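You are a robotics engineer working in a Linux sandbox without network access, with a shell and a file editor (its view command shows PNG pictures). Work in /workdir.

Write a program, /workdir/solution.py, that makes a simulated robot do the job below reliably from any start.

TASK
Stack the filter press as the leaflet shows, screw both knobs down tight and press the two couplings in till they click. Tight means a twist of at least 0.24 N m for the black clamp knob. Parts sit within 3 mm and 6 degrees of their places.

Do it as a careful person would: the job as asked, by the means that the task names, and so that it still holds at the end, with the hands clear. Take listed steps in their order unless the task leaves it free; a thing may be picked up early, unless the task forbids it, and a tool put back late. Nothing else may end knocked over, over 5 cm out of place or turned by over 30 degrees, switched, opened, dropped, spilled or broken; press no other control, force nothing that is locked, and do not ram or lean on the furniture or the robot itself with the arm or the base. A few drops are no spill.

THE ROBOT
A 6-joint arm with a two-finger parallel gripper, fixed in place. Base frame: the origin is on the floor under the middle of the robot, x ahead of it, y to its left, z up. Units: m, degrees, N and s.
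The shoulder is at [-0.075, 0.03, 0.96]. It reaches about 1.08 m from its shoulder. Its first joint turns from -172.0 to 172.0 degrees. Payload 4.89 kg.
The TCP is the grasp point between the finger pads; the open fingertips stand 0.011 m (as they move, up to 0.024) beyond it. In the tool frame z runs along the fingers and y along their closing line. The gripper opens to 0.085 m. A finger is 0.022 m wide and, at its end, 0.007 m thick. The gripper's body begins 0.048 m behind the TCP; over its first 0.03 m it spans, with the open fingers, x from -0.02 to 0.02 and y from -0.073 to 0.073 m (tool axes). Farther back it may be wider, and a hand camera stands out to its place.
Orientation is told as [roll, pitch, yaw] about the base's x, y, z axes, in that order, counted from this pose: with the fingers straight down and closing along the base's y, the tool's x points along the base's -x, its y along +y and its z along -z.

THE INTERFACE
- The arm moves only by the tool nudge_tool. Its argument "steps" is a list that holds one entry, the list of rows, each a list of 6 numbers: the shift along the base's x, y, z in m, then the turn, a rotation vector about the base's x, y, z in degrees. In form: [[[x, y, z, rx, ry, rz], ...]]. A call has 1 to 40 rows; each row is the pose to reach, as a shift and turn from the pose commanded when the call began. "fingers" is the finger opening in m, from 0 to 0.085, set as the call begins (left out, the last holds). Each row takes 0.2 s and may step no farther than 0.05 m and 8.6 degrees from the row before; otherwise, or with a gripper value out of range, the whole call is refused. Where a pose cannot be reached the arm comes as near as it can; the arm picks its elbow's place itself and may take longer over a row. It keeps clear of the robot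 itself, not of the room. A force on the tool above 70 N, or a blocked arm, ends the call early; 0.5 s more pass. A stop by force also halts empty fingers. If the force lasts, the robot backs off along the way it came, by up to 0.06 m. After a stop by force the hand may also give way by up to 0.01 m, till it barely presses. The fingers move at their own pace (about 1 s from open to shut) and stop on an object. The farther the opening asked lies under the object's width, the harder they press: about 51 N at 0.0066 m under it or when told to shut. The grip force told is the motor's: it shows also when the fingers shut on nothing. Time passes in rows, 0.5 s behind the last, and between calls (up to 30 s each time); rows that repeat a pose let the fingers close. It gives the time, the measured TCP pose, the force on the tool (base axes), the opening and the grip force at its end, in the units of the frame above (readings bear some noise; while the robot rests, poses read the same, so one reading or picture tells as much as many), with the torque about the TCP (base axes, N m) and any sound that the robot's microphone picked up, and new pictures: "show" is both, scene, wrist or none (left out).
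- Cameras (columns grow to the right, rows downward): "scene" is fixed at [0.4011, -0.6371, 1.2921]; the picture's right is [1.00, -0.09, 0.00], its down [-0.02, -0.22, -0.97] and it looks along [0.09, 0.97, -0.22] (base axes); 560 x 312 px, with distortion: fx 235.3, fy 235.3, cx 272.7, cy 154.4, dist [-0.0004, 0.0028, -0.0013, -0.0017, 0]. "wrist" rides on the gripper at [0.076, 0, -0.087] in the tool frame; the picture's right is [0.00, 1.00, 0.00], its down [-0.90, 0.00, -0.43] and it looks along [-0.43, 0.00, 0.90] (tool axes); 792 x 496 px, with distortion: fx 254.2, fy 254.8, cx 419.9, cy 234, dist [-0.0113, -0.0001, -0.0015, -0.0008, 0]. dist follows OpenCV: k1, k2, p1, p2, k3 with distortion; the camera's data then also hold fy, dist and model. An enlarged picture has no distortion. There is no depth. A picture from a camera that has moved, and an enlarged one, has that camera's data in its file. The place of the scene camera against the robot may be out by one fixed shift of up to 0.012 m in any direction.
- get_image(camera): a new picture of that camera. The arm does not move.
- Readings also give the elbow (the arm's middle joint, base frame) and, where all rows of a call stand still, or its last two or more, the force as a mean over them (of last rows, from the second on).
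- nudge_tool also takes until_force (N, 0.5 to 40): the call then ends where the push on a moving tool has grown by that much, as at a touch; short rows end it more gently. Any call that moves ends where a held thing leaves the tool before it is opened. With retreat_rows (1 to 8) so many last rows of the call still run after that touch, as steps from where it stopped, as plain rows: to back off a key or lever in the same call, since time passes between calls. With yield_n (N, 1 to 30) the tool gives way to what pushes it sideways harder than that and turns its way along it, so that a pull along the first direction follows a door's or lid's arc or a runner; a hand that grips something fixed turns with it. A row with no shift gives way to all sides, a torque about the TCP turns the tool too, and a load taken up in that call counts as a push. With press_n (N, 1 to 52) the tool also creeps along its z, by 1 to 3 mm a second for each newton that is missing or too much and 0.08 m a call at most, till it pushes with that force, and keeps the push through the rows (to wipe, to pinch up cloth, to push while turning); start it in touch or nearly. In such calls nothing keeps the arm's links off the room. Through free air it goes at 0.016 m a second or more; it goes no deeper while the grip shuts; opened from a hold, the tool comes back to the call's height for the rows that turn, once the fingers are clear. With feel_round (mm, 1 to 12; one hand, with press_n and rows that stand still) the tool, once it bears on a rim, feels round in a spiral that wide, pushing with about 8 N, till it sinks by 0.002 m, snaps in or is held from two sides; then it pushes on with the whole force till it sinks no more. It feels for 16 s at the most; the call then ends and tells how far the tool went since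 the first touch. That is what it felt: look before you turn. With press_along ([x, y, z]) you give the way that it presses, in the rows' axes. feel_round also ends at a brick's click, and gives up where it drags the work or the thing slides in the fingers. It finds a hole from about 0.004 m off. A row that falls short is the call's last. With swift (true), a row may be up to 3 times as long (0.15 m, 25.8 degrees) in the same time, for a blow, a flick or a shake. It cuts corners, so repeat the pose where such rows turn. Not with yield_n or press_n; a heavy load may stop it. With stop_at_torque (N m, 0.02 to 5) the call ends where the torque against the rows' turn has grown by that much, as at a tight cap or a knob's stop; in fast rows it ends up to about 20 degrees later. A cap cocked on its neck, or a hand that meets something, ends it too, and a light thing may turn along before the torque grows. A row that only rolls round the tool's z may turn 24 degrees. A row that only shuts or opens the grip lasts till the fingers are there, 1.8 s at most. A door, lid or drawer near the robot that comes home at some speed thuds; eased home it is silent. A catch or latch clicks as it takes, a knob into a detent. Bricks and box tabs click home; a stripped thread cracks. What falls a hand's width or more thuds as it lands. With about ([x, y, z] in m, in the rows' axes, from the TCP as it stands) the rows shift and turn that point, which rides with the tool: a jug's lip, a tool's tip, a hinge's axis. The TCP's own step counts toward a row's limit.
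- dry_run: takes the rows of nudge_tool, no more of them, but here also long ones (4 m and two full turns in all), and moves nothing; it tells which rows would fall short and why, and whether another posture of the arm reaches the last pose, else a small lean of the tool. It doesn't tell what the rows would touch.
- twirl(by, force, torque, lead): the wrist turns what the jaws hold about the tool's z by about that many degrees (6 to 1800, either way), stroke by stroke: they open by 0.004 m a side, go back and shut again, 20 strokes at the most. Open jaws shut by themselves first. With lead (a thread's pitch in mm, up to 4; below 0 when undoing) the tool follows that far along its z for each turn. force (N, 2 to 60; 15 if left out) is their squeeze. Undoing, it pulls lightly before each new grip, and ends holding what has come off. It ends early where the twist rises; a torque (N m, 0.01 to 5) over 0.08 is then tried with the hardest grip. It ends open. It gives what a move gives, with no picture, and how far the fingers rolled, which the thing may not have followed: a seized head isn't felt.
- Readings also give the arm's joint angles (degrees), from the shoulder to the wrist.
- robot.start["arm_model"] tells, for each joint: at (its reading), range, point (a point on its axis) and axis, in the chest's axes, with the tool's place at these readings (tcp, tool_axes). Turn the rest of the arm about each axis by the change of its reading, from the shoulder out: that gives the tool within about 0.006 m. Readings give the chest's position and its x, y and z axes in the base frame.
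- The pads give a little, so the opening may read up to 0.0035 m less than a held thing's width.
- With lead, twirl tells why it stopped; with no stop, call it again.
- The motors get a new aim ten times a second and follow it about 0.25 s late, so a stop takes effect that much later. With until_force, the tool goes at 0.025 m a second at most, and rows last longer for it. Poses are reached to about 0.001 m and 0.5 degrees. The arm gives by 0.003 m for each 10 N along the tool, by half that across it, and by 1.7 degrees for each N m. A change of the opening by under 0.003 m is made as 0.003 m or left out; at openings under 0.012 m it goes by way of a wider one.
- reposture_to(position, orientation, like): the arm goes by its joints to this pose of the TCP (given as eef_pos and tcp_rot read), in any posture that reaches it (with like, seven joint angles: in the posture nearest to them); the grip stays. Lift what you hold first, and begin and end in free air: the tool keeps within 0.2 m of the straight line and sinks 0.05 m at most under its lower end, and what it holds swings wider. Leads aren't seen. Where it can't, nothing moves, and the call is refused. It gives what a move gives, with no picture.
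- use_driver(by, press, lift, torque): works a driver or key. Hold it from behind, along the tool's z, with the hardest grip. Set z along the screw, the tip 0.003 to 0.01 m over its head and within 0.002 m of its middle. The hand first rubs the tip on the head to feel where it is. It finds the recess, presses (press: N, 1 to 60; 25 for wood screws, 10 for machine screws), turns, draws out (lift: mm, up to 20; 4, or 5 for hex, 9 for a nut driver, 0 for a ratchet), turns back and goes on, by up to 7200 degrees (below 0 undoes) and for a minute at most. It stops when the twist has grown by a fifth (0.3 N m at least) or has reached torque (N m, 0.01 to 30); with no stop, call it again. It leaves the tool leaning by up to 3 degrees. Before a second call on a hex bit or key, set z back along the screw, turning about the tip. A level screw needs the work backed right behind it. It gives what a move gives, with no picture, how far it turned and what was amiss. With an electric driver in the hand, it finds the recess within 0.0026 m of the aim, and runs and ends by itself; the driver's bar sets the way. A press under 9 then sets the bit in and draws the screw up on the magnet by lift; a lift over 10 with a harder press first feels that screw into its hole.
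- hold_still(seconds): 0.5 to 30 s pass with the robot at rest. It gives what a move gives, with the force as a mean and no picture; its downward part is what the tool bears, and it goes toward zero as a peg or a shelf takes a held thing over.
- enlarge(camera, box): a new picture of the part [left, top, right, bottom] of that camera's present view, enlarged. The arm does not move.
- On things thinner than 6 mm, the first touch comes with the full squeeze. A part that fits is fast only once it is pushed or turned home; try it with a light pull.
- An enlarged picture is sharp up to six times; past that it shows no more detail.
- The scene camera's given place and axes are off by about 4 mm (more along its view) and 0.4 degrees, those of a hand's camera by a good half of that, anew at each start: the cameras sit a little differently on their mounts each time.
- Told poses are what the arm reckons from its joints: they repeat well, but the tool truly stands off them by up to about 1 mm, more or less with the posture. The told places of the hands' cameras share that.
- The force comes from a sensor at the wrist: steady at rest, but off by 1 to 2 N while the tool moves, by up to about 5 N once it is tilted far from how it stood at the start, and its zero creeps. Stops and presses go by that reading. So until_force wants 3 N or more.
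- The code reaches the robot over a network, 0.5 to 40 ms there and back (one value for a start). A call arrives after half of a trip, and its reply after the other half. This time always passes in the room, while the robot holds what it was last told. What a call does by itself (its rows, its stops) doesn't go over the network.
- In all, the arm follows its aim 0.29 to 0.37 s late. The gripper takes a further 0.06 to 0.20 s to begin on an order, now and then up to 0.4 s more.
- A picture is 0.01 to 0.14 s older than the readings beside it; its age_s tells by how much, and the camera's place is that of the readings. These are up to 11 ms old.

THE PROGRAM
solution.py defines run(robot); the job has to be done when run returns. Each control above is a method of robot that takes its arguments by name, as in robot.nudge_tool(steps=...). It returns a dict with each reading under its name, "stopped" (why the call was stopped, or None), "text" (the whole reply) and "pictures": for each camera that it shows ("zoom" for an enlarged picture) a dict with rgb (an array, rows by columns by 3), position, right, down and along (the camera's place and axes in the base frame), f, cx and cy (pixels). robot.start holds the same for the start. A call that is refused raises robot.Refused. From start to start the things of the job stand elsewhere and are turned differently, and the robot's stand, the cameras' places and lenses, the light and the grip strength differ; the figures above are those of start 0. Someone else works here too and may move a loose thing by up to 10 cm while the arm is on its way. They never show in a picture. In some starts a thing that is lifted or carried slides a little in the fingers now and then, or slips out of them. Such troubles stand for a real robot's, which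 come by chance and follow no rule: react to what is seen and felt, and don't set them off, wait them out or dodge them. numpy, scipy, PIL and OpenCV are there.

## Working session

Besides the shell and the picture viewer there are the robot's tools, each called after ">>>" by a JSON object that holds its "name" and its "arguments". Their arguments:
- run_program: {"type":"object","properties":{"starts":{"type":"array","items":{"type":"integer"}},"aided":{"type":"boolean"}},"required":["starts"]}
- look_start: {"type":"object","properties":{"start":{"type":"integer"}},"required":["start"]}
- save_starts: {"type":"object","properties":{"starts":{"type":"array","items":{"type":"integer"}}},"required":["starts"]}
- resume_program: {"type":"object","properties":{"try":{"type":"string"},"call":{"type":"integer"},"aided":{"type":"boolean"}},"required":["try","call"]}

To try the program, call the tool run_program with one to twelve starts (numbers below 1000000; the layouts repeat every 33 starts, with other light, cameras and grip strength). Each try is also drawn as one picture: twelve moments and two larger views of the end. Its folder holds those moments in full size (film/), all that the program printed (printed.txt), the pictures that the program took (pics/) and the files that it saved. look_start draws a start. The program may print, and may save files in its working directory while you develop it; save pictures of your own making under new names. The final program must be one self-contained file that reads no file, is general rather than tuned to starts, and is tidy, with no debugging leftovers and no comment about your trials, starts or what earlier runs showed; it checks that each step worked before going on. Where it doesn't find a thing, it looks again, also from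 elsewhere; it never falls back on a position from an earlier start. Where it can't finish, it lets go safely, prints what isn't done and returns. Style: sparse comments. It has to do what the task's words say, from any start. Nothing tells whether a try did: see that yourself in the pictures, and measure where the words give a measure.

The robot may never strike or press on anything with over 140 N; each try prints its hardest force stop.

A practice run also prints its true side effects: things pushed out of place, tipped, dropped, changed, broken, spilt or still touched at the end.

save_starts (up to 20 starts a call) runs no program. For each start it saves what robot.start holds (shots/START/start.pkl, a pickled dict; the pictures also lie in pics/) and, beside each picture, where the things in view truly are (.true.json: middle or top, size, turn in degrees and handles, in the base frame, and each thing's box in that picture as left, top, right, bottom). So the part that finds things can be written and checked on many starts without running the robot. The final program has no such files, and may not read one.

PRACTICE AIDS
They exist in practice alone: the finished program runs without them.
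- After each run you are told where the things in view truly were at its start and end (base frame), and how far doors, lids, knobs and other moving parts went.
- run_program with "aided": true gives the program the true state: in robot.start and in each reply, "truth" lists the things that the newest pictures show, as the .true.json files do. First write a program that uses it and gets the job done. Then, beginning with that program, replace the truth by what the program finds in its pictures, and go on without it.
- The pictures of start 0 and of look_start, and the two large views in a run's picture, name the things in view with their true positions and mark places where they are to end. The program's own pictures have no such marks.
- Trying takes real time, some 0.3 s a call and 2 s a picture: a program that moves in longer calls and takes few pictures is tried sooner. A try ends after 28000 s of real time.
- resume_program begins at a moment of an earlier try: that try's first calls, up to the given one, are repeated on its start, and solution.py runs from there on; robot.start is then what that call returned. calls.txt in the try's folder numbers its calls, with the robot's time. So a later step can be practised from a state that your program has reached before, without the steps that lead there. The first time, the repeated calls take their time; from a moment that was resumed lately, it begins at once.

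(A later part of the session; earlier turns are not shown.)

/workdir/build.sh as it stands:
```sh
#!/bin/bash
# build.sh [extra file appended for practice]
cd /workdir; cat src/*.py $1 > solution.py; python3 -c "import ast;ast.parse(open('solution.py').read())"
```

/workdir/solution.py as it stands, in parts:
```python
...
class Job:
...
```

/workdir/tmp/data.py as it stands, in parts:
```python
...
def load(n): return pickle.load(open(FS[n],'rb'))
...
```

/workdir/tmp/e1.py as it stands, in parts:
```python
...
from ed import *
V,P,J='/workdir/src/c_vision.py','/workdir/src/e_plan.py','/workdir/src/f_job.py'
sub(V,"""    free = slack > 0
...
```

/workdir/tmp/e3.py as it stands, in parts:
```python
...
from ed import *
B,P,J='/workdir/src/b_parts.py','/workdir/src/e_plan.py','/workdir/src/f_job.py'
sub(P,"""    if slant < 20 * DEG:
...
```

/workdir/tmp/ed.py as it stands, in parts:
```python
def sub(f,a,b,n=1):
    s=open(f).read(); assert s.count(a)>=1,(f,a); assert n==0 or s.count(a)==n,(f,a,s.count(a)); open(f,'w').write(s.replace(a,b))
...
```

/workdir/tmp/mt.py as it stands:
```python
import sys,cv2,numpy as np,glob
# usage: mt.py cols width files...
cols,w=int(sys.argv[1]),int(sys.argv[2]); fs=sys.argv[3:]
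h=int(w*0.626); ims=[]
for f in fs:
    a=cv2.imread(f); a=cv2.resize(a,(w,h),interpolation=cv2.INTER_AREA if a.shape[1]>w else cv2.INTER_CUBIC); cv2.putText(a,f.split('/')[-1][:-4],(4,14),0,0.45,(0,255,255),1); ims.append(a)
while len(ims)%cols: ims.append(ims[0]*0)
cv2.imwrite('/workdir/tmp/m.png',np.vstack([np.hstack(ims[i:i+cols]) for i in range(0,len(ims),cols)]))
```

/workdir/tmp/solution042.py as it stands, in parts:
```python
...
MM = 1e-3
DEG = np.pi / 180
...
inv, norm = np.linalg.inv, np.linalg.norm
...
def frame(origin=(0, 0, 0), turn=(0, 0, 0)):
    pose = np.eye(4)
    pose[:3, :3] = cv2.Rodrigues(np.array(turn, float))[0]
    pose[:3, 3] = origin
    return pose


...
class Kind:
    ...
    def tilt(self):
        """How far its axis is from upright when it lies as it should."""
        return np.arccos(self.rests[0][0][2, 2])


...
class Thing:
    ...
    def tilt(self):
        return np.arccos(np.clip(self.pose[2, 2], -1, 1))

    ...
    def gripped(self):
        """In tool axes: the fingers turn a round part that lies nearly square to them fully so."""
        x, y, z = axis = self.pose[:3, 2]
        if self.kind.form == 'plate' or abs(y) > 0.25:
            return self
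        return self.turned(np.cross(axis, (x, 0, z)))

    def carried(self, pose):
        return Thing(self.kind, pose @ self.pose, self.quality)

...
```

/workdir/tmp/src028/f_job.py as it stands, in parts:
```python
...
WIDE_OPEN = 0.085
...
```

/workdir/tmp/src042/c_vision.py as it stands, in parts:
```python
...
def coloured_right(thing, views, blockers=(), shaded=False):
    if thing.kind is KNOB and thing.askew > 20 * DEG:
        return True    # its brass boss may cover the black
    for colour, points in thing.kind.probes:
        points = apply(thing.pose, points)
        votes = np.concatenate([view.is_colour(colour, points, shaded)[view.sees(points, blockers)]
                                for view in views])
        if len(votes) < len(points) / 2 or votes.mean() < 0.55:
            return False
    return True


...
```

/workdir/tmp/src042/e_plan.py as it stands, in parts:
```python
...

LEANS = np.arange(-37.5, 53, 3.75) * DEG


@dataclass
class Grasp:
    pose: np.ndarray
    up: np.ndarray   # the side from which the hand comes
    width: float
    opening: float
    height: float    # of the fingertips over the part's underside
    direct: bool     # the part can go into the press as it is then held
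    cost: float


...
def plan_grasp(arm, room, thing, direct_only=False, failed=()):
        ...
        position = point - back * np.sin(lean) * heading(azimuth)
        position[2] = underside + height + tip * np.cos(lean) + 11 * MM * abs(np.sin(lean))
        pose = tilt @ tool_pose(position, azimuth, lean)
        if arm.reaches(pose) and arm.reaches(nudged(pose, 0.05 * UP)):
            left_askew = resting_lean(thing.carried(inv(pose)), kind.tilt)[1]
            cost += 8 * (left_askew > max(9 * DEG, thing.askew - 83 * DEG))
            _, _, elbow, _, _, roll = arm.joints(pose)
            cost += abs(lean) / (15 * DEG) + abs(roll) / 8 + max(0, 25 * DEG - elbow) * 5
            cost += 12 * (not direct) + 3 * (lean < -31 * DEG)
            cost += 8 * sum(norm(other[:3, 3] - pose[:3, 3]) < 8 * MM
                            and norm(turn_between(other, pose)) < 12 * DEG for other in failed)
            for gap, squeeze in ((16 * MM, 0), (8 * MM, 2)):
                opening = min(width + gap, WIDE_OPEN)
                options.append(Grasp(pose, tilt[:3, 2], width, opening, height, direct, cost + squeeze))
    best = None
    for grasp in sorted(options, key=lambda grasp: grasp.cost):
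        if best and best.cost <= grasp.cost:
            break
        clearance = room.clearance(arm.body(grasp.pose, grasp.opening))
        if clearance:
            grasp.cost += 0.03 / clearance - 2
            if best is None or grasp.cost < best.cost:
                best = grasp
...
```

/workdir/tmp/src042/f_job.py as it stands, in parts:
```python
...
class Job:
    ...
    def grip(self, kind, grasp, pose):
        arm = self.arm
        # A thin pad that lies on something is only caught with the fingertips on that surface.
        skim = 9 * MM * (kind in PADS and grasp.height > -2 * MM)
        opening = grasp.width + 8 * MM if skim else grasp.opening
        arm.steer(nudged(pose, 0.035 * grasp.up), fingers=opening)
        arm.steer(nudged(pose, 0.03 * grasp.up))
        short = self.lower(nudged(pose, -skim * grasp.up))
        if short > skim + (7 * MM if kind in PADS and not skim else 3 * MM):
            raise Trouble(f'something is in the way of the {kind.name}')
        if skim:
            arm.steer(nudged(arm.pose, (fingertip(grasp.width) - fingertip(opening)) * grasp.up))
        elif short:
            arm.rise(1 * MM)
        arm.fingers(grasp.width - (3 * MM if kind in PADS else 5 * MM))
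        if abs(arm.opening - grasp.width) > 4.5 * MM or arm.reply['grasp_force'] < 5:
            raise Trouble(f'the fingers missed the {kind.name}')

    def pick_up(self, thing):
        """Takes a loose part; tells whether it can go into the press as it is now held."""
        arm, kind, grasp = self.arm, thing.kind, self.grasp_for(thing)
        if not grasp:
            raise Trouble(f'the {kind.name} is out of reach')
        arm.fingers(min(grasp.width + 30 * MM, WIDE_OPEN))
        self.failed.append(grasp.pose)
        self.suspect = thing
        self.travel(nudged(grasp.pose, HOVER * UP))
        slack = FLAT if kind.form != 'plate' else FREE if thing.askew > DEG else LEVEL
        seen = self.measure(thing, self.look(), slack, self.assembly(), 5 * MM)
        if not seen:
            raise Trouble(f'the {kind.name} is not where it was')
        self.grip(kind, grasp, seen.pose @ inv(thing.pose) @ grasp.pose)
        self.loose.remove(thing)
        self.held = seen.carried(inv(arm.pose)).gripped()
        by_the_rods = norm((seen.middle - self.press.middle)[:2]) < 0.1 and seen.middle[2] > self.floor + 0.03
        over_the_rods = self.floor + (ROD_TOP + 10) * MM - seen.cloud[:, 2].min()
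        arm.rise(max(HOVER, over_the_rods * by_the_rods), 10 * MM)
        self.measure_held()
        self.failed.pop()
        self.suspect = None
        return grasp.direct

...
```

View /workdir/tmp/m.png

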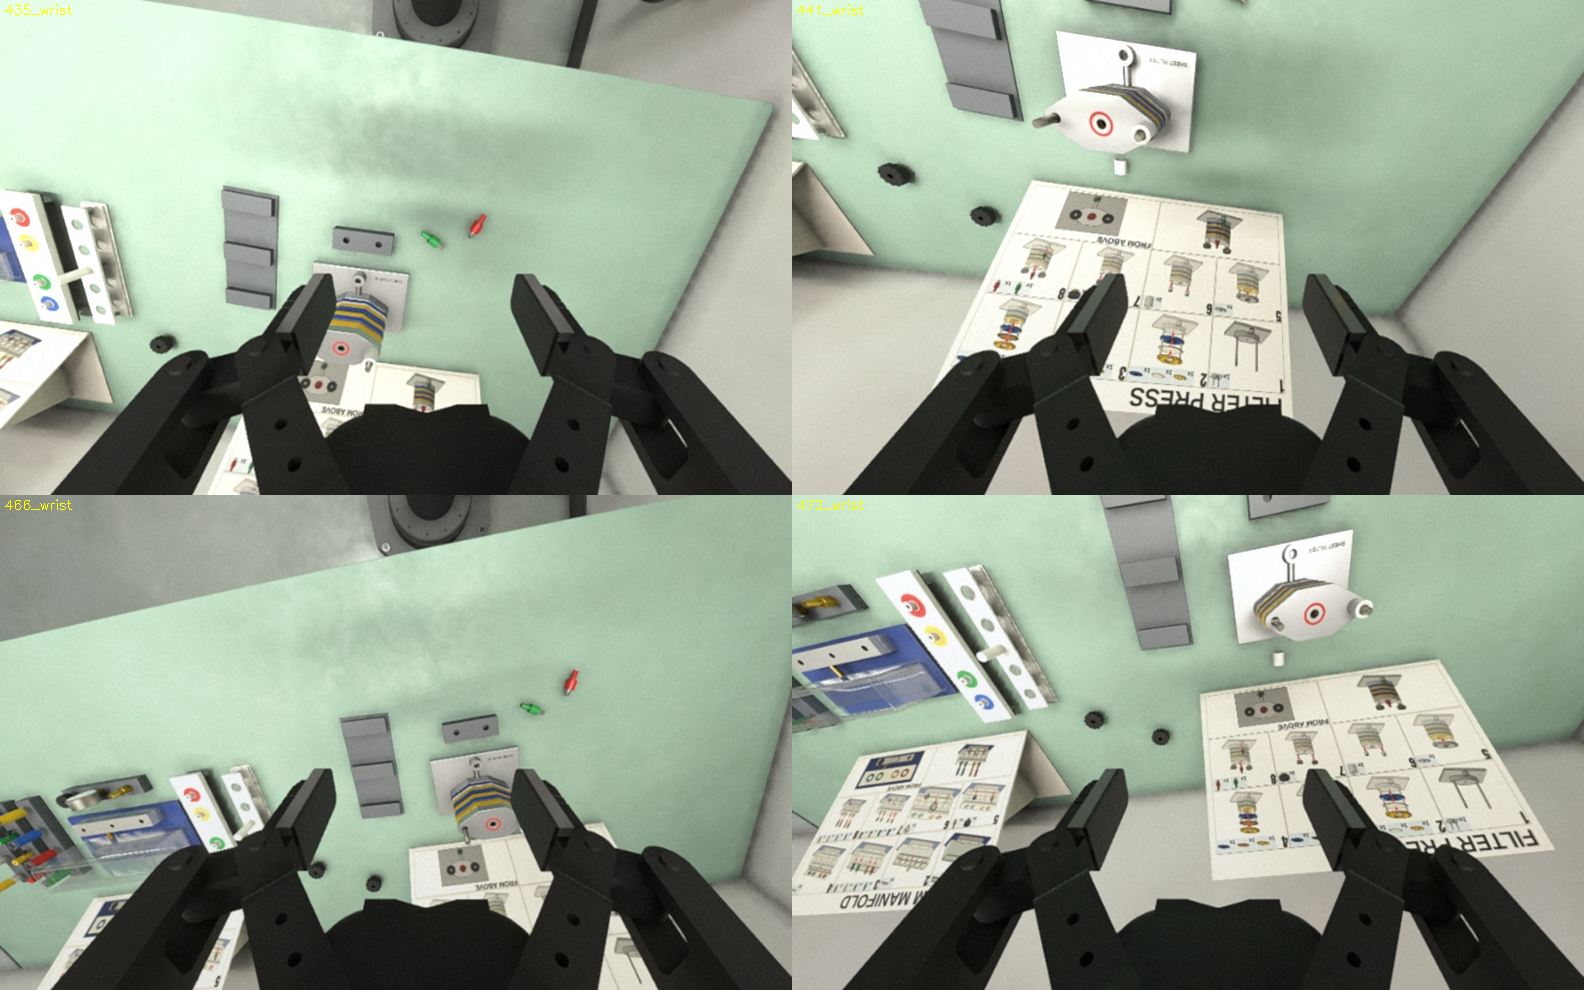

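```bash
cd /workdir/runs/042_start57/pics; python3 /workdir/tmp/mt.py 4 396 642_wrist.png 653_zoom.png 664_zoom.png 671_zoom.png 674_zoom.png 682_zoom.png 689_zoom.png 692_zoom.png 699_wrist.png 700_zoom.png 714_wrist.png 725_zoom.png 736_zoom.png 743_zoom.png 746_zoom.png 752_wrist.png 753_zoom.png 767_wrist.png 772_zoom.png 776_zoom.png
```

```text
(no output)
```

View /workdir/tmp/m.png

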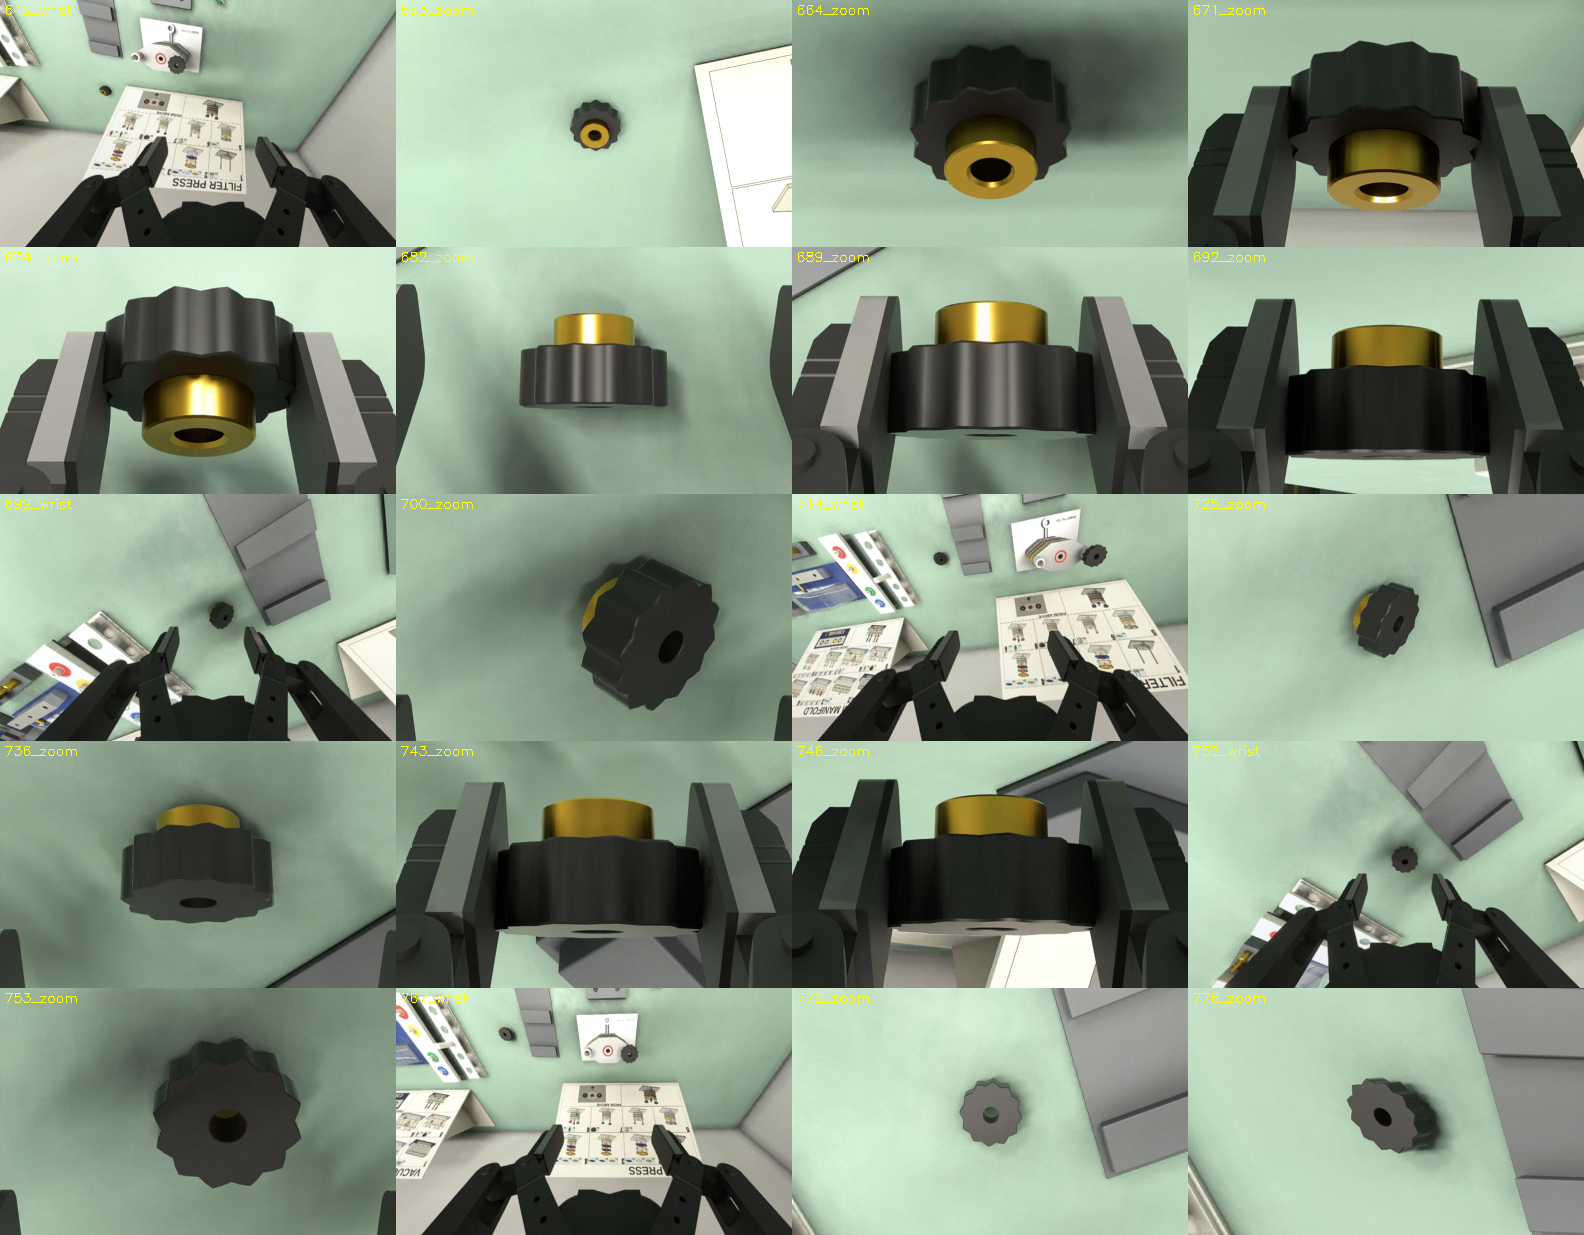

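```bash
cd /workdir/tmp && cat ed.py && cat > e43.py <<'EOF'
from ed import *
sub('c_vision.py',"""        if len(votes) < len(points) / 2 or votes.mean() < 0.55:
            return False
""","""        # From some sides, glare washes out the head plate's thin ring.
        if len(votes) < len(points) / 2 or votes.mean() < (0.25 if colour == 'pink' else 0.55):
            return False
""")
sub('e_plan.py',"""    opening: float
    height: float    # of the fingertips over the part's underside
""","""    opening: float
    aside: float     # how far the closing fingers push the part along tool y
    height: float    # of the fingertips over the part's underside
""")
sub('e_plan.py',"""            cost += 12 * (not direct) + 3 * (lean < -31 * DEG)
""","""            cost += 3 * (lean < -31 * DEG)
""")
sub('e_plan.py',"""            for gap, squeeze in ((16 * MM, 0), (8 * MM, 2)):
                opening = min(width + gap, WIDE_OPEN)
                options.append(Grasp(pose, tilt[:3, 2], width, opening, height, direct, cost + squeeze))
""","""            for gap, aside, extra in FINGER_GAPS:
                straight = direct and not aside
                if straight or not direct_only:
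                    options.append(Grasp(pose @ frame((0, aside, 0)), tilt[:3, 2], width,
                                         min(width + gap, WIDE_OPEN), aside, height, straight,
                                         cost + extra + 12 * (not straight)))
""")
sub('e_plan.py',"""LEANS = np.arange(-37.5, 53, 3.75) * DEG
""","""LEANS = np.arange(-37.5, 53, 3.75) * DEG
# The opening's excess over the part's width, the hand's shift to one side, and what that costs.
FINGER_GAPS = [(16 * MM, 0, 0), (8 * MM, 0, 2), (16 * MM, -5 * MM, 7), (16 * MM, 5 * MM, 7)]
""")
sub('f_job.py',"opening = grasp.width + 8 * MM if skim else grasp.opening","opening = grasp.width + 8 * MM if skim and not grasp.aside else grasp.opening")
sub('f_job.py',"self.held = seen.carried(inv(arm.pose)).gripped()","self.held = seen.carried(frame((0, grasp.aside, 0)) @ inv(arm.pose)).gripped()")
EOF
python3 e43.py; export OMP_NUM_THREADS=1; python3 t76.py | head -4 | cut -c1-260; cat t61.py
```

```text
def sub(f,a,b,n=1):
    s=open(f).read(); assert s.count(a)>=1,(f,a); assert n==0 or s.count(a)==n,(f,a,s.count(a)); open(f,'w').write(s.replace(a,b))
def between(f,a,b,new):
    s=open(f).read(); i=s.index(a); j=s.index(b,i+1) if b else len(s); open(f,'w').write(s[:i]+new+s[j:])
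0 [0.5234 0.9039 0.745 ] 0.0 [(np.float64(0.9696969696969697), array([0.7216, 0.6598, 0.7451]))] (np.float64(31.403920752870622), 0.0686, 0.0846, np.float64(0.0015), np.float64(29.99999999999999), 0.002)
1 [0.5232 0.9042 0.745 ] 0.0 [(np.float64(0.9957805907172996), array([0.7214, 0.6598, 0.7455]))] (np.float64(33.414295957555744), 0.0686, 0.0766, np.float64(0.0015), np.float64(29.99999999999999), 0.002)
2 [0.5235 0.9051 0.745 ] 0.0 [(np.float64(1.0), array([0.7223, 0.6593, 0.7453]))] (np.float64(48.91118769781622), 0.0686, 0.0846, np.float64(0.0015), np.float64(30.000000000000018), 0.0009000000000000001)
alone 48.91118769781622 0.0009000000000000001
from t56 import *
import S
rng=np.random.default_rng(1); F=first_states(); cases=[]
def make():
    for n in sorted(F):
        j=load_job(F[n]); allp=list(j.loose)
        for kind,step in ((SLEEVE,11),(KNOB,13),(RED,15)):
            j.step=step; j.loose=[]; room=j.room(); free=cv2.distanceTransform(np.uint8(room.heights==0),cv2.DIST_L2,5)*Ground.CELL; k=0
            while k<6:
                p=np.r_[rng.uniform(-.12,.13),rng.uniform(-.14,.14),0]
                m=Thing(kind,j.press.pose@frame(p,rng.uniform(0,7)*UP)@kind.rests[0][0])
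                if free[j.ground.cells(m.cloud)].min()<0.008: continue
                k+=1; yield n,j,room,m,p
if __name__=='__main__':
    t0=time.time(); out=[]
    for i,(n,j,room,m,p) in enumerate(make()):
        if i%2==int(sys.argv[1]):
            g=plan_grasp(j.arm,room,m); out.append((n,m.kind.name,p,g and g.cost,norm((m.middle-j.arm.hub)[:2]),m.pose))
    pickle.dump(out,open(f'near{sys.argv[1]}.pkl','wb')); print(time.time()-t0)Traceback (most recent call last):
  File "/workdir/tmp/e43.py", line 2, in <module>
    sub('c_vision.py',"""        if len(votes) < len(points) / 2 or votes.mean() < 0.55:
    ~~~^^^^^^^^^^^^^^^^^^^^^^^^^^^^^^^^^^^^^^^^^^^^^^^^^^^^^^^^^^^^^^^^^^^^^^^^^^^^^^^^^
                return False
                ^^^^^^^^^^^^
    ...<2 lines>...
                return False
                ^^^^^^^^^^^^
    """)
    ^^^^
  File "/workdir/tmp/ed.py", line 2, in sub
    s=open(f).read(); assert s.count(a)>=1,(f,a); assert n==0 or s.count(a)==n,(f,a,s.count(a)); open(f,'w').write(s.replace(a,b))
      ~~~~^^^
FileNotFoundError: [Errno 2] No such file or directory: 'c_vision.py'
```

```bash
cd /workdir/tmp && export OMP_NUM_THREADS=1; (python3 t61.py 0 & python3 t61.py 1; wait); cp near0.pkl nearA0.pkl; cp near1.pkl nearA1.pkl; (cd ../src && PYTHONPATH=../tmp python3 ../tmp/e43.py); python3 t76.py | head -4 | cut -c1-260; (python3 t61.py 0 & python3 t61.py 1; wait); cat > t77.py <<'EOF'
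import pickle,numpy as np
for tag in ('nearA','near'):
    o=pickle.load(open(tag+'0.pkl','rb'))+pickle.load(open(tag+'1.pkl','rb'))
    print(tag,{k:(sum(r[3] is None for r in o if r[1]==k),sum(r[3] is not None and r[3]>40 for r in o if r[1]==k),sum(r[1]==k for r in o)) for k in {r[1] for r in o}})
EOF
python3 t77.py
```

```text
121.732736825943
123.97800207138062
0 [0.5234 0.9039 0.745 ] 0.0 [(np.float64(0.9696969696969697), array([0.7216, 0.6598, 0.7451]))] (np.float64(30.903920752870622), 0.0686, 0.0846, np.float64(0.0015), np.float64(29.99999999999999), 0.004)
1 [0.5232 0.9042 0.745 ] 0.0 [(np.float64(0.9957805907172996), array([0.7214, 0.6598, 0.7455]))] (np.float64(30.914295957555744), 0.0686, 0.0846, np.float64(0.0015), np.float64(29.99999999999999), 0.004)
2 [0.5235 0.9051 0.745 ] 0.0 [(np.float64(1.0), array([0.7223, 0.6593, 0.7453]))] (np.float64(30.077854364482885), 0.0686, 0.0846, np.float64(0.0015), np.float64(30.000000000000018), 0.004)
alone 30.077854364482885 0.004
140.35420966148376
142.2599310874939
nearA {'knob': (0, np.int64(1), 174), 'sleeve': (0, np.int64(0), 174), 'red coupling': (0, np.int64(1), 174)}
near {'knob': (0, np.int64(0), 174), 'sleeve': (0, np.int64(0), 174), 'red coupling': (0, np.int64(1), 174)}
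```

```bash
cd /workdir && cat > tmp/force_aside.py <<'EOF'

ALL_GAPS=list(FINGER_GAPS)
_gf=Job.grasp_for; _pd=Job.put_down
def grasp_for(j,t):
    if not getattr(t,'staged',False):
        FINGER_GAPS[:]=ALL_GAPS[2:3] if j.step%2 else ALL_GAPS[3:]
        g=_gf(j,t); FINGER_GAPS[:]=ALL_GAPS
        if g: return g
    return _gf(j,t)
def put_down(j):
    _pd(j); j.loose[-1].staged=True
Job.grasp_for=grasp_for; Job.put_down=put_down
Job.fenced_in=lambda j,t:False
EOF
cat tmp/dbg.py tmp/force_aside.py > tmp/dbg_aside.py; ./build.sh tmp/dbg_aside.py
```

```text
(no output)
```

>>> {"name": "run_program", "arguments": {"starts": [27,5,2], "aided": true}}

```text
start 27: the program ran to its end; ended at 1227 s after 686 calls; force stops 0; side effects: none; picture: runs/043_start27/film.png
truly, at the start (base frame, m): blue drain plate middle [0.387, 0.41, 0.745], turned -138.0 degrees; white filter pad middle [0.746, 0.412, 0.756], turned -40.0 degrees; yellow spacer frame middle [0.26, 0.592, 0.745], turned -68.0 degrees; blue drain plate middle [0.524, 0.903, 0.745], turned 127.0 degrees; black filter pad middle [0.804, 0.481, 0.756], turned -40.0 degrees; yellow spacer frame middle [0.416, 0.695, 0.745], turned 134.0 degrees; blue drain plate middle [0.539, 0.684, 0.745], turned -42.0 degrees; brown filter pad middle [0.688, 0.343, 0.756], turned -40.0 degrees; yellow spacer frame middle [0.432, 0.85, 0.745], turned -60.0 degrees; steel head plate middle [0.538, 0.295, 0.747], turned 29.0 degrees; white sleeve middle [0.757, 0.265, 0.751], turned 174.0 degrees; white sleeve middle [0.693, 0.21, 0.751], turned 28.0 degrees; black clamp knob middle [0.951, 0.51, 0.75], turned -30.0 degrees; black clamp knob middle [0.789, 0.22, 0.75], turned 149.0 degrees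; red inlet coupling middle [0.469, 0.584, 0.748], turned -176.0 degrees; green outlet coupling middle [0.498, 0.408, 0.748], turned -106.0 degrees
truly, at the end (base frame, m): blue drain plate middle [0.624, 0.539, 0.781], turned 135.0 degrees; white filter pad middle [0.624, 0.54, 0.788], turned -45.0 degrees; yellow spacer frame middle [0.625, 0.54, 0.795], turned 135.0 degrees; blue drain plate middle [0.624, 0.539, 0.828], turned -45.0 degrees; black filter pad middle [0.624, 0.539, 0.812], turned -45.0 degrees; yellow spacer frame middle [0.624, 0.539, 0.818], turned -45.0 degrees; blue drain plate middle [0.625, 0.54, 0.805], turned 135.0 degrees; brown filter pad middle [0.548, 0.471, 0.757], turned -51.0 degrees; yellow spacer frame middle [0.432, 0.85, 0.745], turned -60.0 degrees; steel head plate middle [0.538, 0.295, 0.747], turned 29.0 degrees; white sleeve middle [0.757, 0.265, 0.751], turned 174.0 degrees; white sleeve middle [0.693, 0.21, 0.751], turned 28.0 degrees; black clamp knob middle [0.951, 0.51, 0.75], turned -30.0 degrees; black clamp knob middle [0.789, 0.22, 0.75], turned 149.0 degrees; red inlet coupling middle [0.469, 0.584, 0.748], turned -176.0 degrees; green outlet coupling middle [0.498, 0.408, 0.748], turned -106.0 degrees
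Trouble: stopped in row 21: the held thing left the tool; the commanded pose is now the measured one
Trouble: the fingers missed the brown pad
Trouble: the brown pad is out of reach
Trouble: the brown pad is out of reach
Trouble: the brown pad is out of reach
Trouble: the brown pad is out of reach
Trouble: the brown pad is out of reach
Trouble: the brown pad is out of reach
Trouble: the brown pad is out of reach
Trouble: the brown pad is out of reach
Not fitted: brown pad, yellow frame, head plate, sleeve, sleeve, knob, knob, green coupling, red coupling

start 5: the program ran to its end; ended at 1871 s after 1006 calls; force stops 1, the hardest at 70 N; side effects: none; picture: runs/043_start5/film.png
truly, at the start (base frame, m): blue drain plate middle [0.52, 0.657, 0.745], turned -144.0 degrees; white filter pad middle [0.805, 0.402, 0.756], turned -45.0 degrees; yellow spacer frame middle [0.297, 0.651, 0.745], turned 89.0 degrees; blue drain plate middle [0.489, 0.416, 0.745], turned -72.0 degrees; black filter pad middle [0.868, 0.465, 0.756], turned -45.0 degrees; yellow spacer frame middle [0.412, 0.748, 0.745], turned -82.0 degrees; blue drain plate middle [0.462, 0.899, 0.745], turned 93.0 degrees; brown filter pad middle [0.741, 0.338, 0.756], turned -45.0 degrees; yellow spacer frame middle [0.387, 0.545, 0.745], turned 54.0 degrees; steel head plate middle [0.73, 0.171, 0.747], turned -100.0 degrees; white sleeve middle [0.729, 0.632, 0.751], turned -33.0 degrees; white sleeve middle [0.982, 0.468, 0.751], turned 142.0 degrees; black clamp knob middle [0.888, 0.333, 0.75], turned 115.0 degrees; black clamp knob middle [0.835, 0.278, 0.75], turned 74.0 degrees; red inlet coupling middle [0.606, 0.623, 0.748], turned -46.0 degrees; green outlet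 coupling middle [0.646, 0.371, 0.748], turned 157.0 degrees
truly, at the end (base frame, m): blue drain plate middle [0.695, 0.539, 0.781], turned 135.0 degrees; white filter pad middle [0.695, 0.539, 0.788], turned -45.0 degrees; yellow spacer frame middle [0.695, 0.54, 0.819], turned -45.0 degrees; black filter pad middle [0.695, 0.539, 0.812], turned -45.0 degrees; yellow spacer frame middle [0.695, 0.54, 0.843], turned 135.0 degrees; blue drain plate middle [0.695, 0.54, 0.829], turned -45.0 degrees; brown filter pad middle [0.695, 0.539, 0.836], turned -45.0 degrees; yellow spacer frame middle [0.695, 0.54, 0.795], turned -45.0 degrees; steel head plate middle [0.696, 0.54, 0.855], turned 135.0 degrees; white sleeve middle [0.664, 0.571, 0.873], turned -20.0 degrees; white sleeve middle [0.727, 0.508, 0.873], turned 113.0 degrees; black clamp knob middle [0.663, 0.571, 0.894], turned 95.0 degrees; black clamp knob middle [0.727, 0.508, 0.894], turned 73.0 degrees; red inlet coupling middle [0.696, 0.54, 0.873], turned -150.0 degrees; green outlet coupling middle [0.653, 0.497, 0.783], turned 177.0 degrees; filter press base middle [0.686, 0.531, 0.817], turned -45.0 degrees
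Trouble: stopped in row 5: the held thing left the tool; the commanded pose is now the measured one
Trouble: stopped in row 7: the held thing left the tool; the commanded pose is now the measured one
Trouble: stopped in row 7: the held thing left the tool; the commanded pose is now the measured one
Trouble: stopped in row 19: the held thing left the tool; the commanded pose is now the measured one
The filter press is assembled.

start 2: the program ran to its end; ended at 1958 s after 1050 calls; force stops 0; side effects: none; picture: runs/043_start2/film.png
truly, at the start (base frame, m): blue drain plate middle [0.491, -0.125, 0.745], turned 109.0 degrees; white filter pad middle [0.699, -0.336, 0.756], turned -94.0 degrees; yellow spacer frame middle [0.455, 0.151, 0.745], turned -5.0 degrees; blue drain plate middle [0.479, 0.006, 0.745], turned 176.0 degrees; black filter pad middle [0.789, -0.342, 0.756], turned -94.0 degrees; yellow spacer frame middle [0.667, 0.165, 0.745], turned -95.0 degrees; blue drain plate middle [0.793, 0.009, 0.745], turned -118.0 degrees; brown filter pad middle [0.61, -0.33, 0.756], turned -94.0 degrees; yellow spacer frame middle [0.854, 0.149, 0.745], turned 176.0 degrees; steel head plate middle [0.603, -0.491, 0.747], turned 99.0 degrees; white sleeve middle [0.529, -0.262, 0.751], turned 174.0 degrees; white sleeve middle [0.668, -0.474, 0.751], turned -35.0 degrees; black clamp knob middle [0.839, -0.207, 0.75], turned -168.0 degrees; black clamp knob middle [0.721, -0.48, 0.75], turned 21.0 degrees; red inlet coupling middle [0.486, -0.22, 0.748], turned -73.0 degrees; green outlet coupling middle [0.698, 0.054, 0.748], turned 32.0 degrees
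truly, at the end (base frame, m): blue drain plate middle [0.723, -0.16, 0.805], turned 90.0 degrees; white filter pad middle [0.723, -0.159, 0.788], turned -90.0 degrees; yellow spacer frame middle [0.724, -0.16, 0.843], turned 90.0 degrees; blue drain plate middle [0.723, -0.16, 0.781], turned 91.0 degrees; yellow spacer frame middle [0.722, -0.16, 0.819], turned 90.0 degrees; blue drain plate middle [0.723, -0.16, 0.829], turned 90.0 degrees; brown filter pad middle [0.724, -0.16, 0.836], turned -90.0 degrees; yellow spacer frame middle [0.723, -0.16, 0.795], turned 91.0 degrees; steel head plate middle [0.723, -0.159, 0.855], turned 90.0 degrees; white sleeve middle [0.723, -0.114, 0.873], turned -156.0 degrees; white sleeve middle [0.723, -0.205, 0.873], turned 26.0 degrees; black clamp knob middle [0.723, -0.205, 0.894], turned 146.0 degrees; black clamp knob middle [0.723, -0.115, 0.894], turned -56.0 degrees; red inlet coupling middle [0.723, -0.16, 0.873], turned 167.0 degrees; green outlet coupling middle [0.663, -0.16, 0.783], turned 165.0 degrees; filter press base middle [0.71, -0.16, 0.817], turned -90.0 degrees
Trouble: stopped in row 9: the held thing left the tool; the commanded pose is now the measured one
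Trouble: stopped in row 6: the held thing left the tool; the commanded pose is now the measured one
Trouble: stopped in row 7: the held thing left the tool; the commanded pose is now the measured one
Trouble: the fingers missed the blue plate
Trouble: stopped in row 6: the held thing left the tool; the commanded pose is now the measured one
The filter press is assembled.
```

```bash
cd /workdir/runs/043_start27 && grep -n 'brown pad' log.txt | head -3; awk '/fit_next 7/{f=1} f' log.txt | cut -c1-210 | head -60; ls pics | grep png | tail -130 | head -60 | sed 's/.png//; s/_wrist/w/; s/_zoom/z/' | tr '\n' ' '
```

```text
135:--- #370 fit_next 7 brown pad
136:#374   measure brown pad q0.97 d=[ 0.16  0.15 -0.62] r=[ 0.    0.   -0.01] err [ 0.07  1.   -0.27]
139:#381 t550 s7 measure_held brown pad q0.91 d=[ 0.18  0.32 -0.17] r=[-0.29 -0.16  0.46] err [-0.22  0.26 -0.5 ]
--- #370 fit_next 7 brown pad
#374   measure brown pad q0.97 d=[ 0.16  0.15 -0.62] r=[ 0.    0.   -0.01] err [ 0.07  1.   -0.27]
#374 grasp cost 19.3 w56 h-9.0 lean 0
#377 t547 s7 lower short 0.0 F=[-1.3 -0.1 -0.3] d=[-0.45  0.62  0.25] r=[0.21 0.09 0.1 ]
#381 t550 s7 measure_held brown pad q0.91 d=[ 0.18  0.32 -0.17] r=[-0.29 -0.16  0.46] err [-0.22  0.26 -0.5 ]
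#381 t550 s7 pick_up brown pad direct=False opening=0.0557 F=16.4 lean=0 askew=0
#384 t554 s7 measure_held brown pad q0.84 d=[ 0.23  0.02 -0.07] r=[-0.01 -0.11  0.01] err [-0.77  1.18 -0.34]
#385 t556 s7 lower short 0.0 F=[-1.  -0.7  0.4] d=[0.33 0.6  0.24] r=[-0.19 -0.23  0.  ]
#387 t559 s7 put_down 
#391   measure brown pad q1.00 d=[ 0.53  0.18 -0.29] r=[-0.    0.    0.26] err [ 0.25  0.34 -0.28]
      #394 nudge_tool stop=stopped in row 9: the force on the tool changed by as much as was aske [] p=[0.5982, 0.1765, 0.758] F=[-1.3, -1.3, 1.0] open=0.064 
#394 t567 s7 lower short 7.4 F=[-1.3 -1.3  1. ] d=[-0.05  0.16  7.36] r=[-0.2  -0.09 -0.09]
#399 t572 s7 measure_held brown pad q0.97 d=[ 0.18 -0.13 -0.25] r=[ 0.01 -0.1   0.04] err [-0.78  0.66 -0.43]
#399 t572 s7 pick_up brown pad direct=True opening=0.056 F=16.6 lean=0 askew=0
      #401 nudge_tool stop=stopped in row 21: the held thing left the tool; the commanded pose is [] p=[0.6235, 0.5398, 0.9342] F=[-0.5, -1.0, -0.4] open=0.0525 
TROUBLE stopped in row 21: the held thing left the tool; the commanded pose is now the measured one
--- #401 take_stock 7 brown pad
#417 t605 s7 survey cpu 18 leaflets [0.99] loose 8/9 yel0.96 hea0.94 sle0.85 sle0.84 kno0.82 kno0.79 gre0.75 red0.68
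   UNKNOWN {'name': 'brown filter pad', 'centre': [0.546, 0.47, 0.76], 'size': [0.114, 0.056, 0.004], 'yaw': -52.0, 'tilt': 166}
#421   measure press q0.81 d=[-0.57  0.04  0.  ] r=[0.   0.   0.16] 
#423 t629 s7 sight NONE seat err [77.7  69.75 76.02]
#432 t644 s7 inspect brown pad q0.74 tilt 14 at [545.42 469.5  760.  ] err [-0.58 -0.5  -0.  ] true tilt 166 -> brown pad q1.00 tilt 14 at [545.3  469.56 759.6 ] err [-0.7  -0.44 -0.4 ] true tilt 166
#432 STRAYS missing ['brown pad'] cpu 7 found 1
#436   measure brown pad q1.00 d=[ 0.17  0.45 -0.65] r=[ 0.18 -0.58 -0.12] err [-0.55  0.   -1.05]
#436 grasp cost 34.9 w69 h0.0 lean -16
      #439 nudge_tool stop=stopped in row 9: the force on the tool changed by as much as was aske [] p=[0.5377, 0.4715, 0.7763] F=[-1.3, -2.1, -0.1] open=0.0851 
#439 t659 s7 lower short 7.6 F=[-1.3 -2.1 -0.1] d=[0.63 1.57 7.61] r=[ 0.58 -0.22 -0.06]
   opening 0.0666 F 0.1
TROUBLE the fingers missed the brown pad
--- #441 take_stock 7 brown pad
#457 t691 s7 survey cpu 18 leaflets [1.0] loose 8/9 yel0.96 hea0.91 sle0.89 sle0.83 kno0.83 kno0.82 gre0.67 red0.77
   UNKNOWN {'name': 'brown filter pad', 'centre': [0.548, 0.471, 0.757], 'size': [0.114, 0.056, 0.004], 'yaw': -51.0, 'tilt': 149}
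#461   measure press q0.81 d=[ 0.29 -0.48  0.  ] r=[ 0.    0.   -0.01] 
#463 t715 s7 sight NONE seat err [75.83 68.53 79.02]
#472 t732 s7 inspect brown pad q0.70 tilt 32 at [547.57 471.49 757.64] err [-0.43  0.49  0.64] true tilt 149 -> brown pad q0.98 tilt 31 at [547.56 471.59 757.33] err [-0.44  0.59  0.33] true tilt 149
#472 STRAYS missing ['brown pad'] cpu 8 found 1
TROUBLE the brown pad is out of reach
--- #472 take_stock 7 brown pad
#487 t762 s7 survey cpu 17 leaflets [0.99] loose 8/9 yel0.91 hea0.92 sle0.89 sle0.86 kno0.81 kno0.78 gre0.72 red0.74
   UNKNOWN {'name': 'brown filter pad', 'centre': [0.548, 0.471, 0.757], 'size': [0.114, 0.056, 0.004], 'yaw': -51.0, 'tilt': 149}
#491   measure press q0.82 d=[ 0.2  -0.05  0.  ] r=[ 0.    0.   -0.01] 
#493 t784 s7 sight NONE seat err [75.71 69.02 79.02]
#502 t799 s7 inspect brown pad q0.69 tilt 32 at [547.45 471.83 757.6 ] err [-0.55  0.83  0.6 ] true tilt 149 -> brown pad q1.00 tilt 31 at [547.55 471.55 757.19] err [-0.45  0.55  0.19] true tilt 149
#502 STRAYS missing ['brown pad'] cpu 7 found 1
TROUBLE the brown pad is out of reach
--- #502 take_stock 7 brown pad
#517 t830 s7 survey cpu 18 leaflets [1.0] loose 8/9 yel0.97 hea0.91 sle0.88 sle0.84 kno0.85 kno0.76 gre0.73 red0.68
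   UNKNOWN {'name': 'brown filter pad', 'centre': [0.548, 0.471, 0.757], 'size': [0.114, 0.056, 0.004], 'yaw': -51.0, 'tilt': 149}
#521   measure press q0.81 d=[-0.61  0.14  0.  ] r=[0.   0.   0.04] 
#523 t853 s7 sight NONE seat err [75.59 68.79 79.02]
#532 t869 s7 inspect brown pad q0.68 tilt 32 at [547.73 471.42 758.09] err [-0.27  0.42  1.09] true tilt 149 -> brown pad q0.99 tilt 31 at [547.57 471.64 757.42] err [-0.43  0.64  0.42] true tilt 149
#532 STRAYS missing ['brown pad'] cpu 7 found 1
TROUBLE the brown pad is out of reach
--- #532 take_stock 7 brown pad
#547 t901 s7 survey cpu 16 leaflets [1.0] loose 8/9 yel0.92 hea0.90 sle0.91 sle0.87 kno0.82 kno0.81 gre0.69 red0.74
   UNKNOWN {'name': 'brown filter pad', 'centre': [0.548, 0.471, 0.757], 'size': [0.114, 0.056, 0.004], 'yaw': -51.0, 'tilt': 149}
#551   measure press q0.83 d=[ 0.23 -0.56  0.  ] r=[ 0.   0.  -0.1] 
#553 t923 s7 sight NONE seat err [75.58 68.58 79.02]
#562 t938 s7 inspect brown pad q0.68 tilt 32 at [547.4  471.56 757.64] err [-0.6   0.56  0.64] true tilt 149 -> brown pad q0.96 tilt 31 at [547.71 471.61 757.42] err [-0.29  0.61  0.42] true tilt 149
#562 STRAYS missing ['brown pad'] cpu 7 found 1
478w 479z 491w 493w 495w 497w 499w 501w 505w 506z 507w 508z 510w 511z 513w 514z 516w 517z 522w 524w 527w 529w 531w 533w 536w 537z 538w 539z 542w 543z 545w 546z 548w 549z 554w 556w 558w 560w 562w 564w 568w 569z 570w 571z 573w 574z 576w 577z 579w 580z 585w 587w 589w 591w 594w 596w 599w 600z 601w 602z 
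```

```bash
cd /workdir/runs/043_start27/pics; ls | grep -E '^(4[0-9][0-9])_.*png' | sed 's/.png//; s/_wrist/w/; s/_zoom/z/' | tr '\n' ' '; F=$(ls | grep -E '^(4[2-7][0-9])_zoom.png' | tr '\n' ' '); python3 /workdir/tmp/mt.py 4 396 $F
```

```text
406w 407z 408w 409z 413w 414z 420w 421z 423w 424z 430w 431z 439w 440z 448w 450w 452w 455w 457w 459w 462w 463z 464w 465z 468w 469z 471w 472z 474w 475z 478w 479z 491w 493w 495w 497w 499w 
```

View /workdir/tmp/m.png

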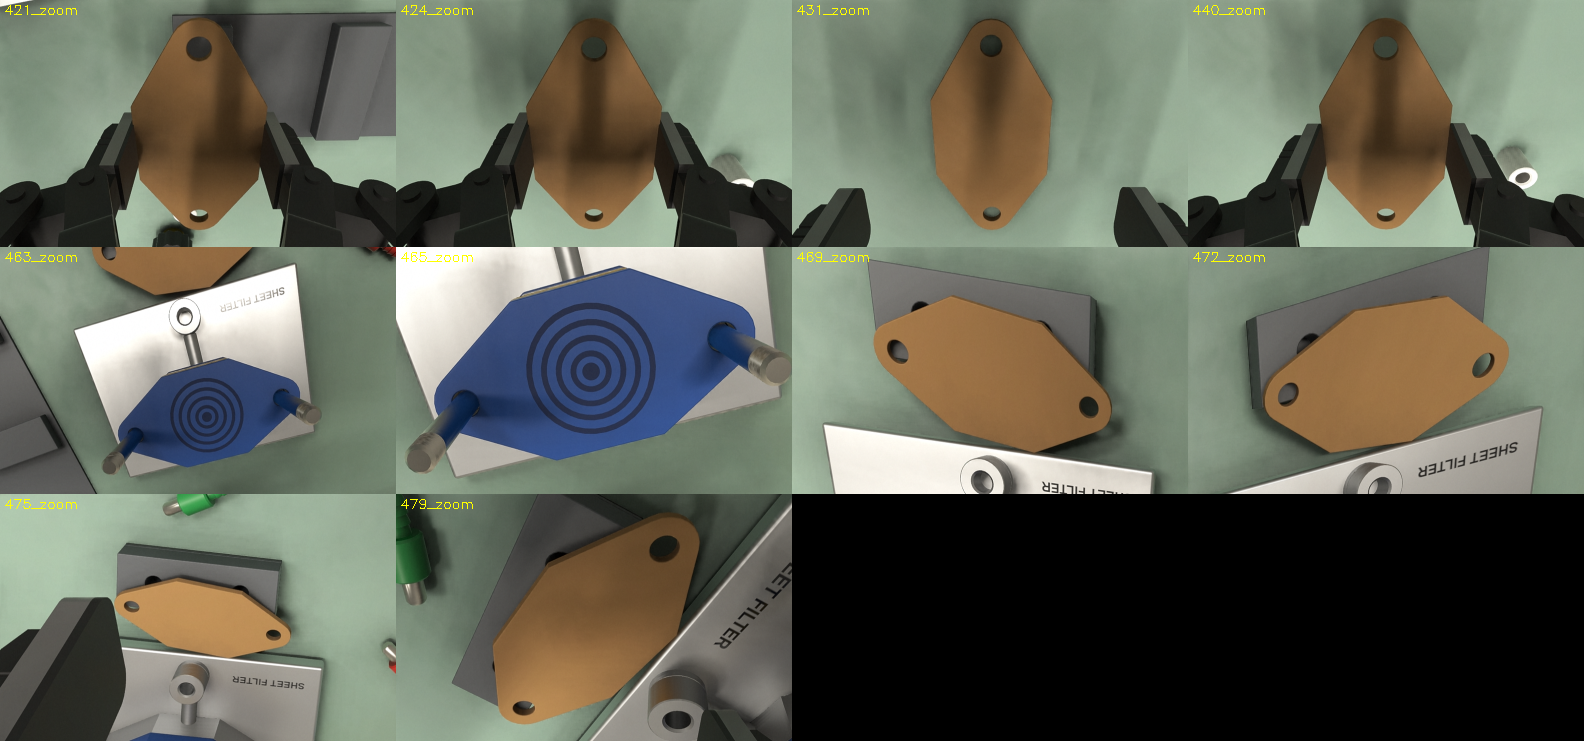

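```bash
cd /workdir; cat rb.sh ib.sh tmp/inj.py; ls runs/043_start27/state*
```

```text
#!/bin/bash
# rb.sh run call [first=assemble]: build for resume_program
cd /workdir; (cat tmp/dbg.py; printf "RESUME=('/workdir/runs/$1/state%04d.pkl',%s)\n" $((10#$2)) "${3:-onward}"; cat ${4:-/dev/null}) > tmp/xx.py; ./build.sh tmp/xx.py
#!/bin/bash
# ib.sh "{start:(from,p),None:default}" : practice build with injected drops
cd /workdir; (cat tmp/dbg.py tmp/inj.py; python3 -c "
import pickle
m=$1
print('MODES=',{(None if n is None else tuple(pickle.load(open(f'shots/{n}/start.pkl','rb'))['eef_pos'])):v for n,v in m.items()})") > tmp/xx.py; ./build.sh tmp/xx.py
# practice: lets go of parts on purpose, to exercise the recovery
def arm_injection(FROM,P):
    rng=np.random.default_rng(); st=dict(left=None,done=set(),job=None)
    _fetch=Job.fetch
    def fetch(j,kind):
        st['left']=None; _fetch(j,kind); st['job']=j
        if j.step>=FROM and j.step not in st['done'] and rng.random()<P: st['left']=int(rng.integers(0,26)); st['done'].add(j.step)
    Job.fetch=fetch
    def follow(arm,stations):
        poses=[]
        for a,b in zip([arm.aim]+stations,stations):
            if not np.allclose(a,b): poses+=arm.sweep(a,b)+[b]
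        if st['left'] is not None and st['job'].held:
            if st['left']<len(poses):
                n=st['left']; st['left']=None
                arm.send(poses[:n] or [arm.aim]); j=st['job']; t=j.held.carried(arm.pose)
                log(f'#{j.robot.n} INJECT {t.kind.name} at press frame {apply(inv(j.press.pose),t.middle)*1e3}')
                arm.send(poses[n:n+3],fingers=min(arm.opening+0.012,0.085)); raise Trouble('injected drop')
            st['left']-=len(poses)
        arm.send(poses or [arm.aim])
    Arm.follow=follow
_run2=run
def run(robot):
    mode=MODES.get(tuple(robot.start['eef_pos']),MODES.get(None))
    if mode: arm_injection(*mode)
    _run2(robot)
runs/043_start27/state0061.pkl
runs/043_start27/state0104.pkl
runs/043_start27/state0148.pkl
runs/043_start27/state0192.pkl
runs/043_start27/state0237.pkl
runs/043_start27/state0281.pkl
runs/043_start27/state0326.pkl
runs/043_start27/state0370.pkl
runs/043_start27/state0401.pkl
runs/043_start27/state0423.pkl
runs/043_start27/state0441.pkl
runs/043_start27/state0463.pkl
runs/043_start27/state0472.pkl
runs/043_start27/state0493.pkl
runs/043_start27/state0502.pkl
runs/043_start27/state0523.pkl
runs/043_start27/state0532.pkl
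runs/043_start27/state0553.pkl
runs/043_start27/state0562.pkl
runs/043_start27/state0583.pkl
runs/043_start27/state0592.pkl
runs/043_start27/state0613.pkl
runs/043_start27/state0622.pkl
runs/043_start27/state0643.pkl
runs/043_start27/state0652.pkl
runs/043_start27/state0673.pkl
```

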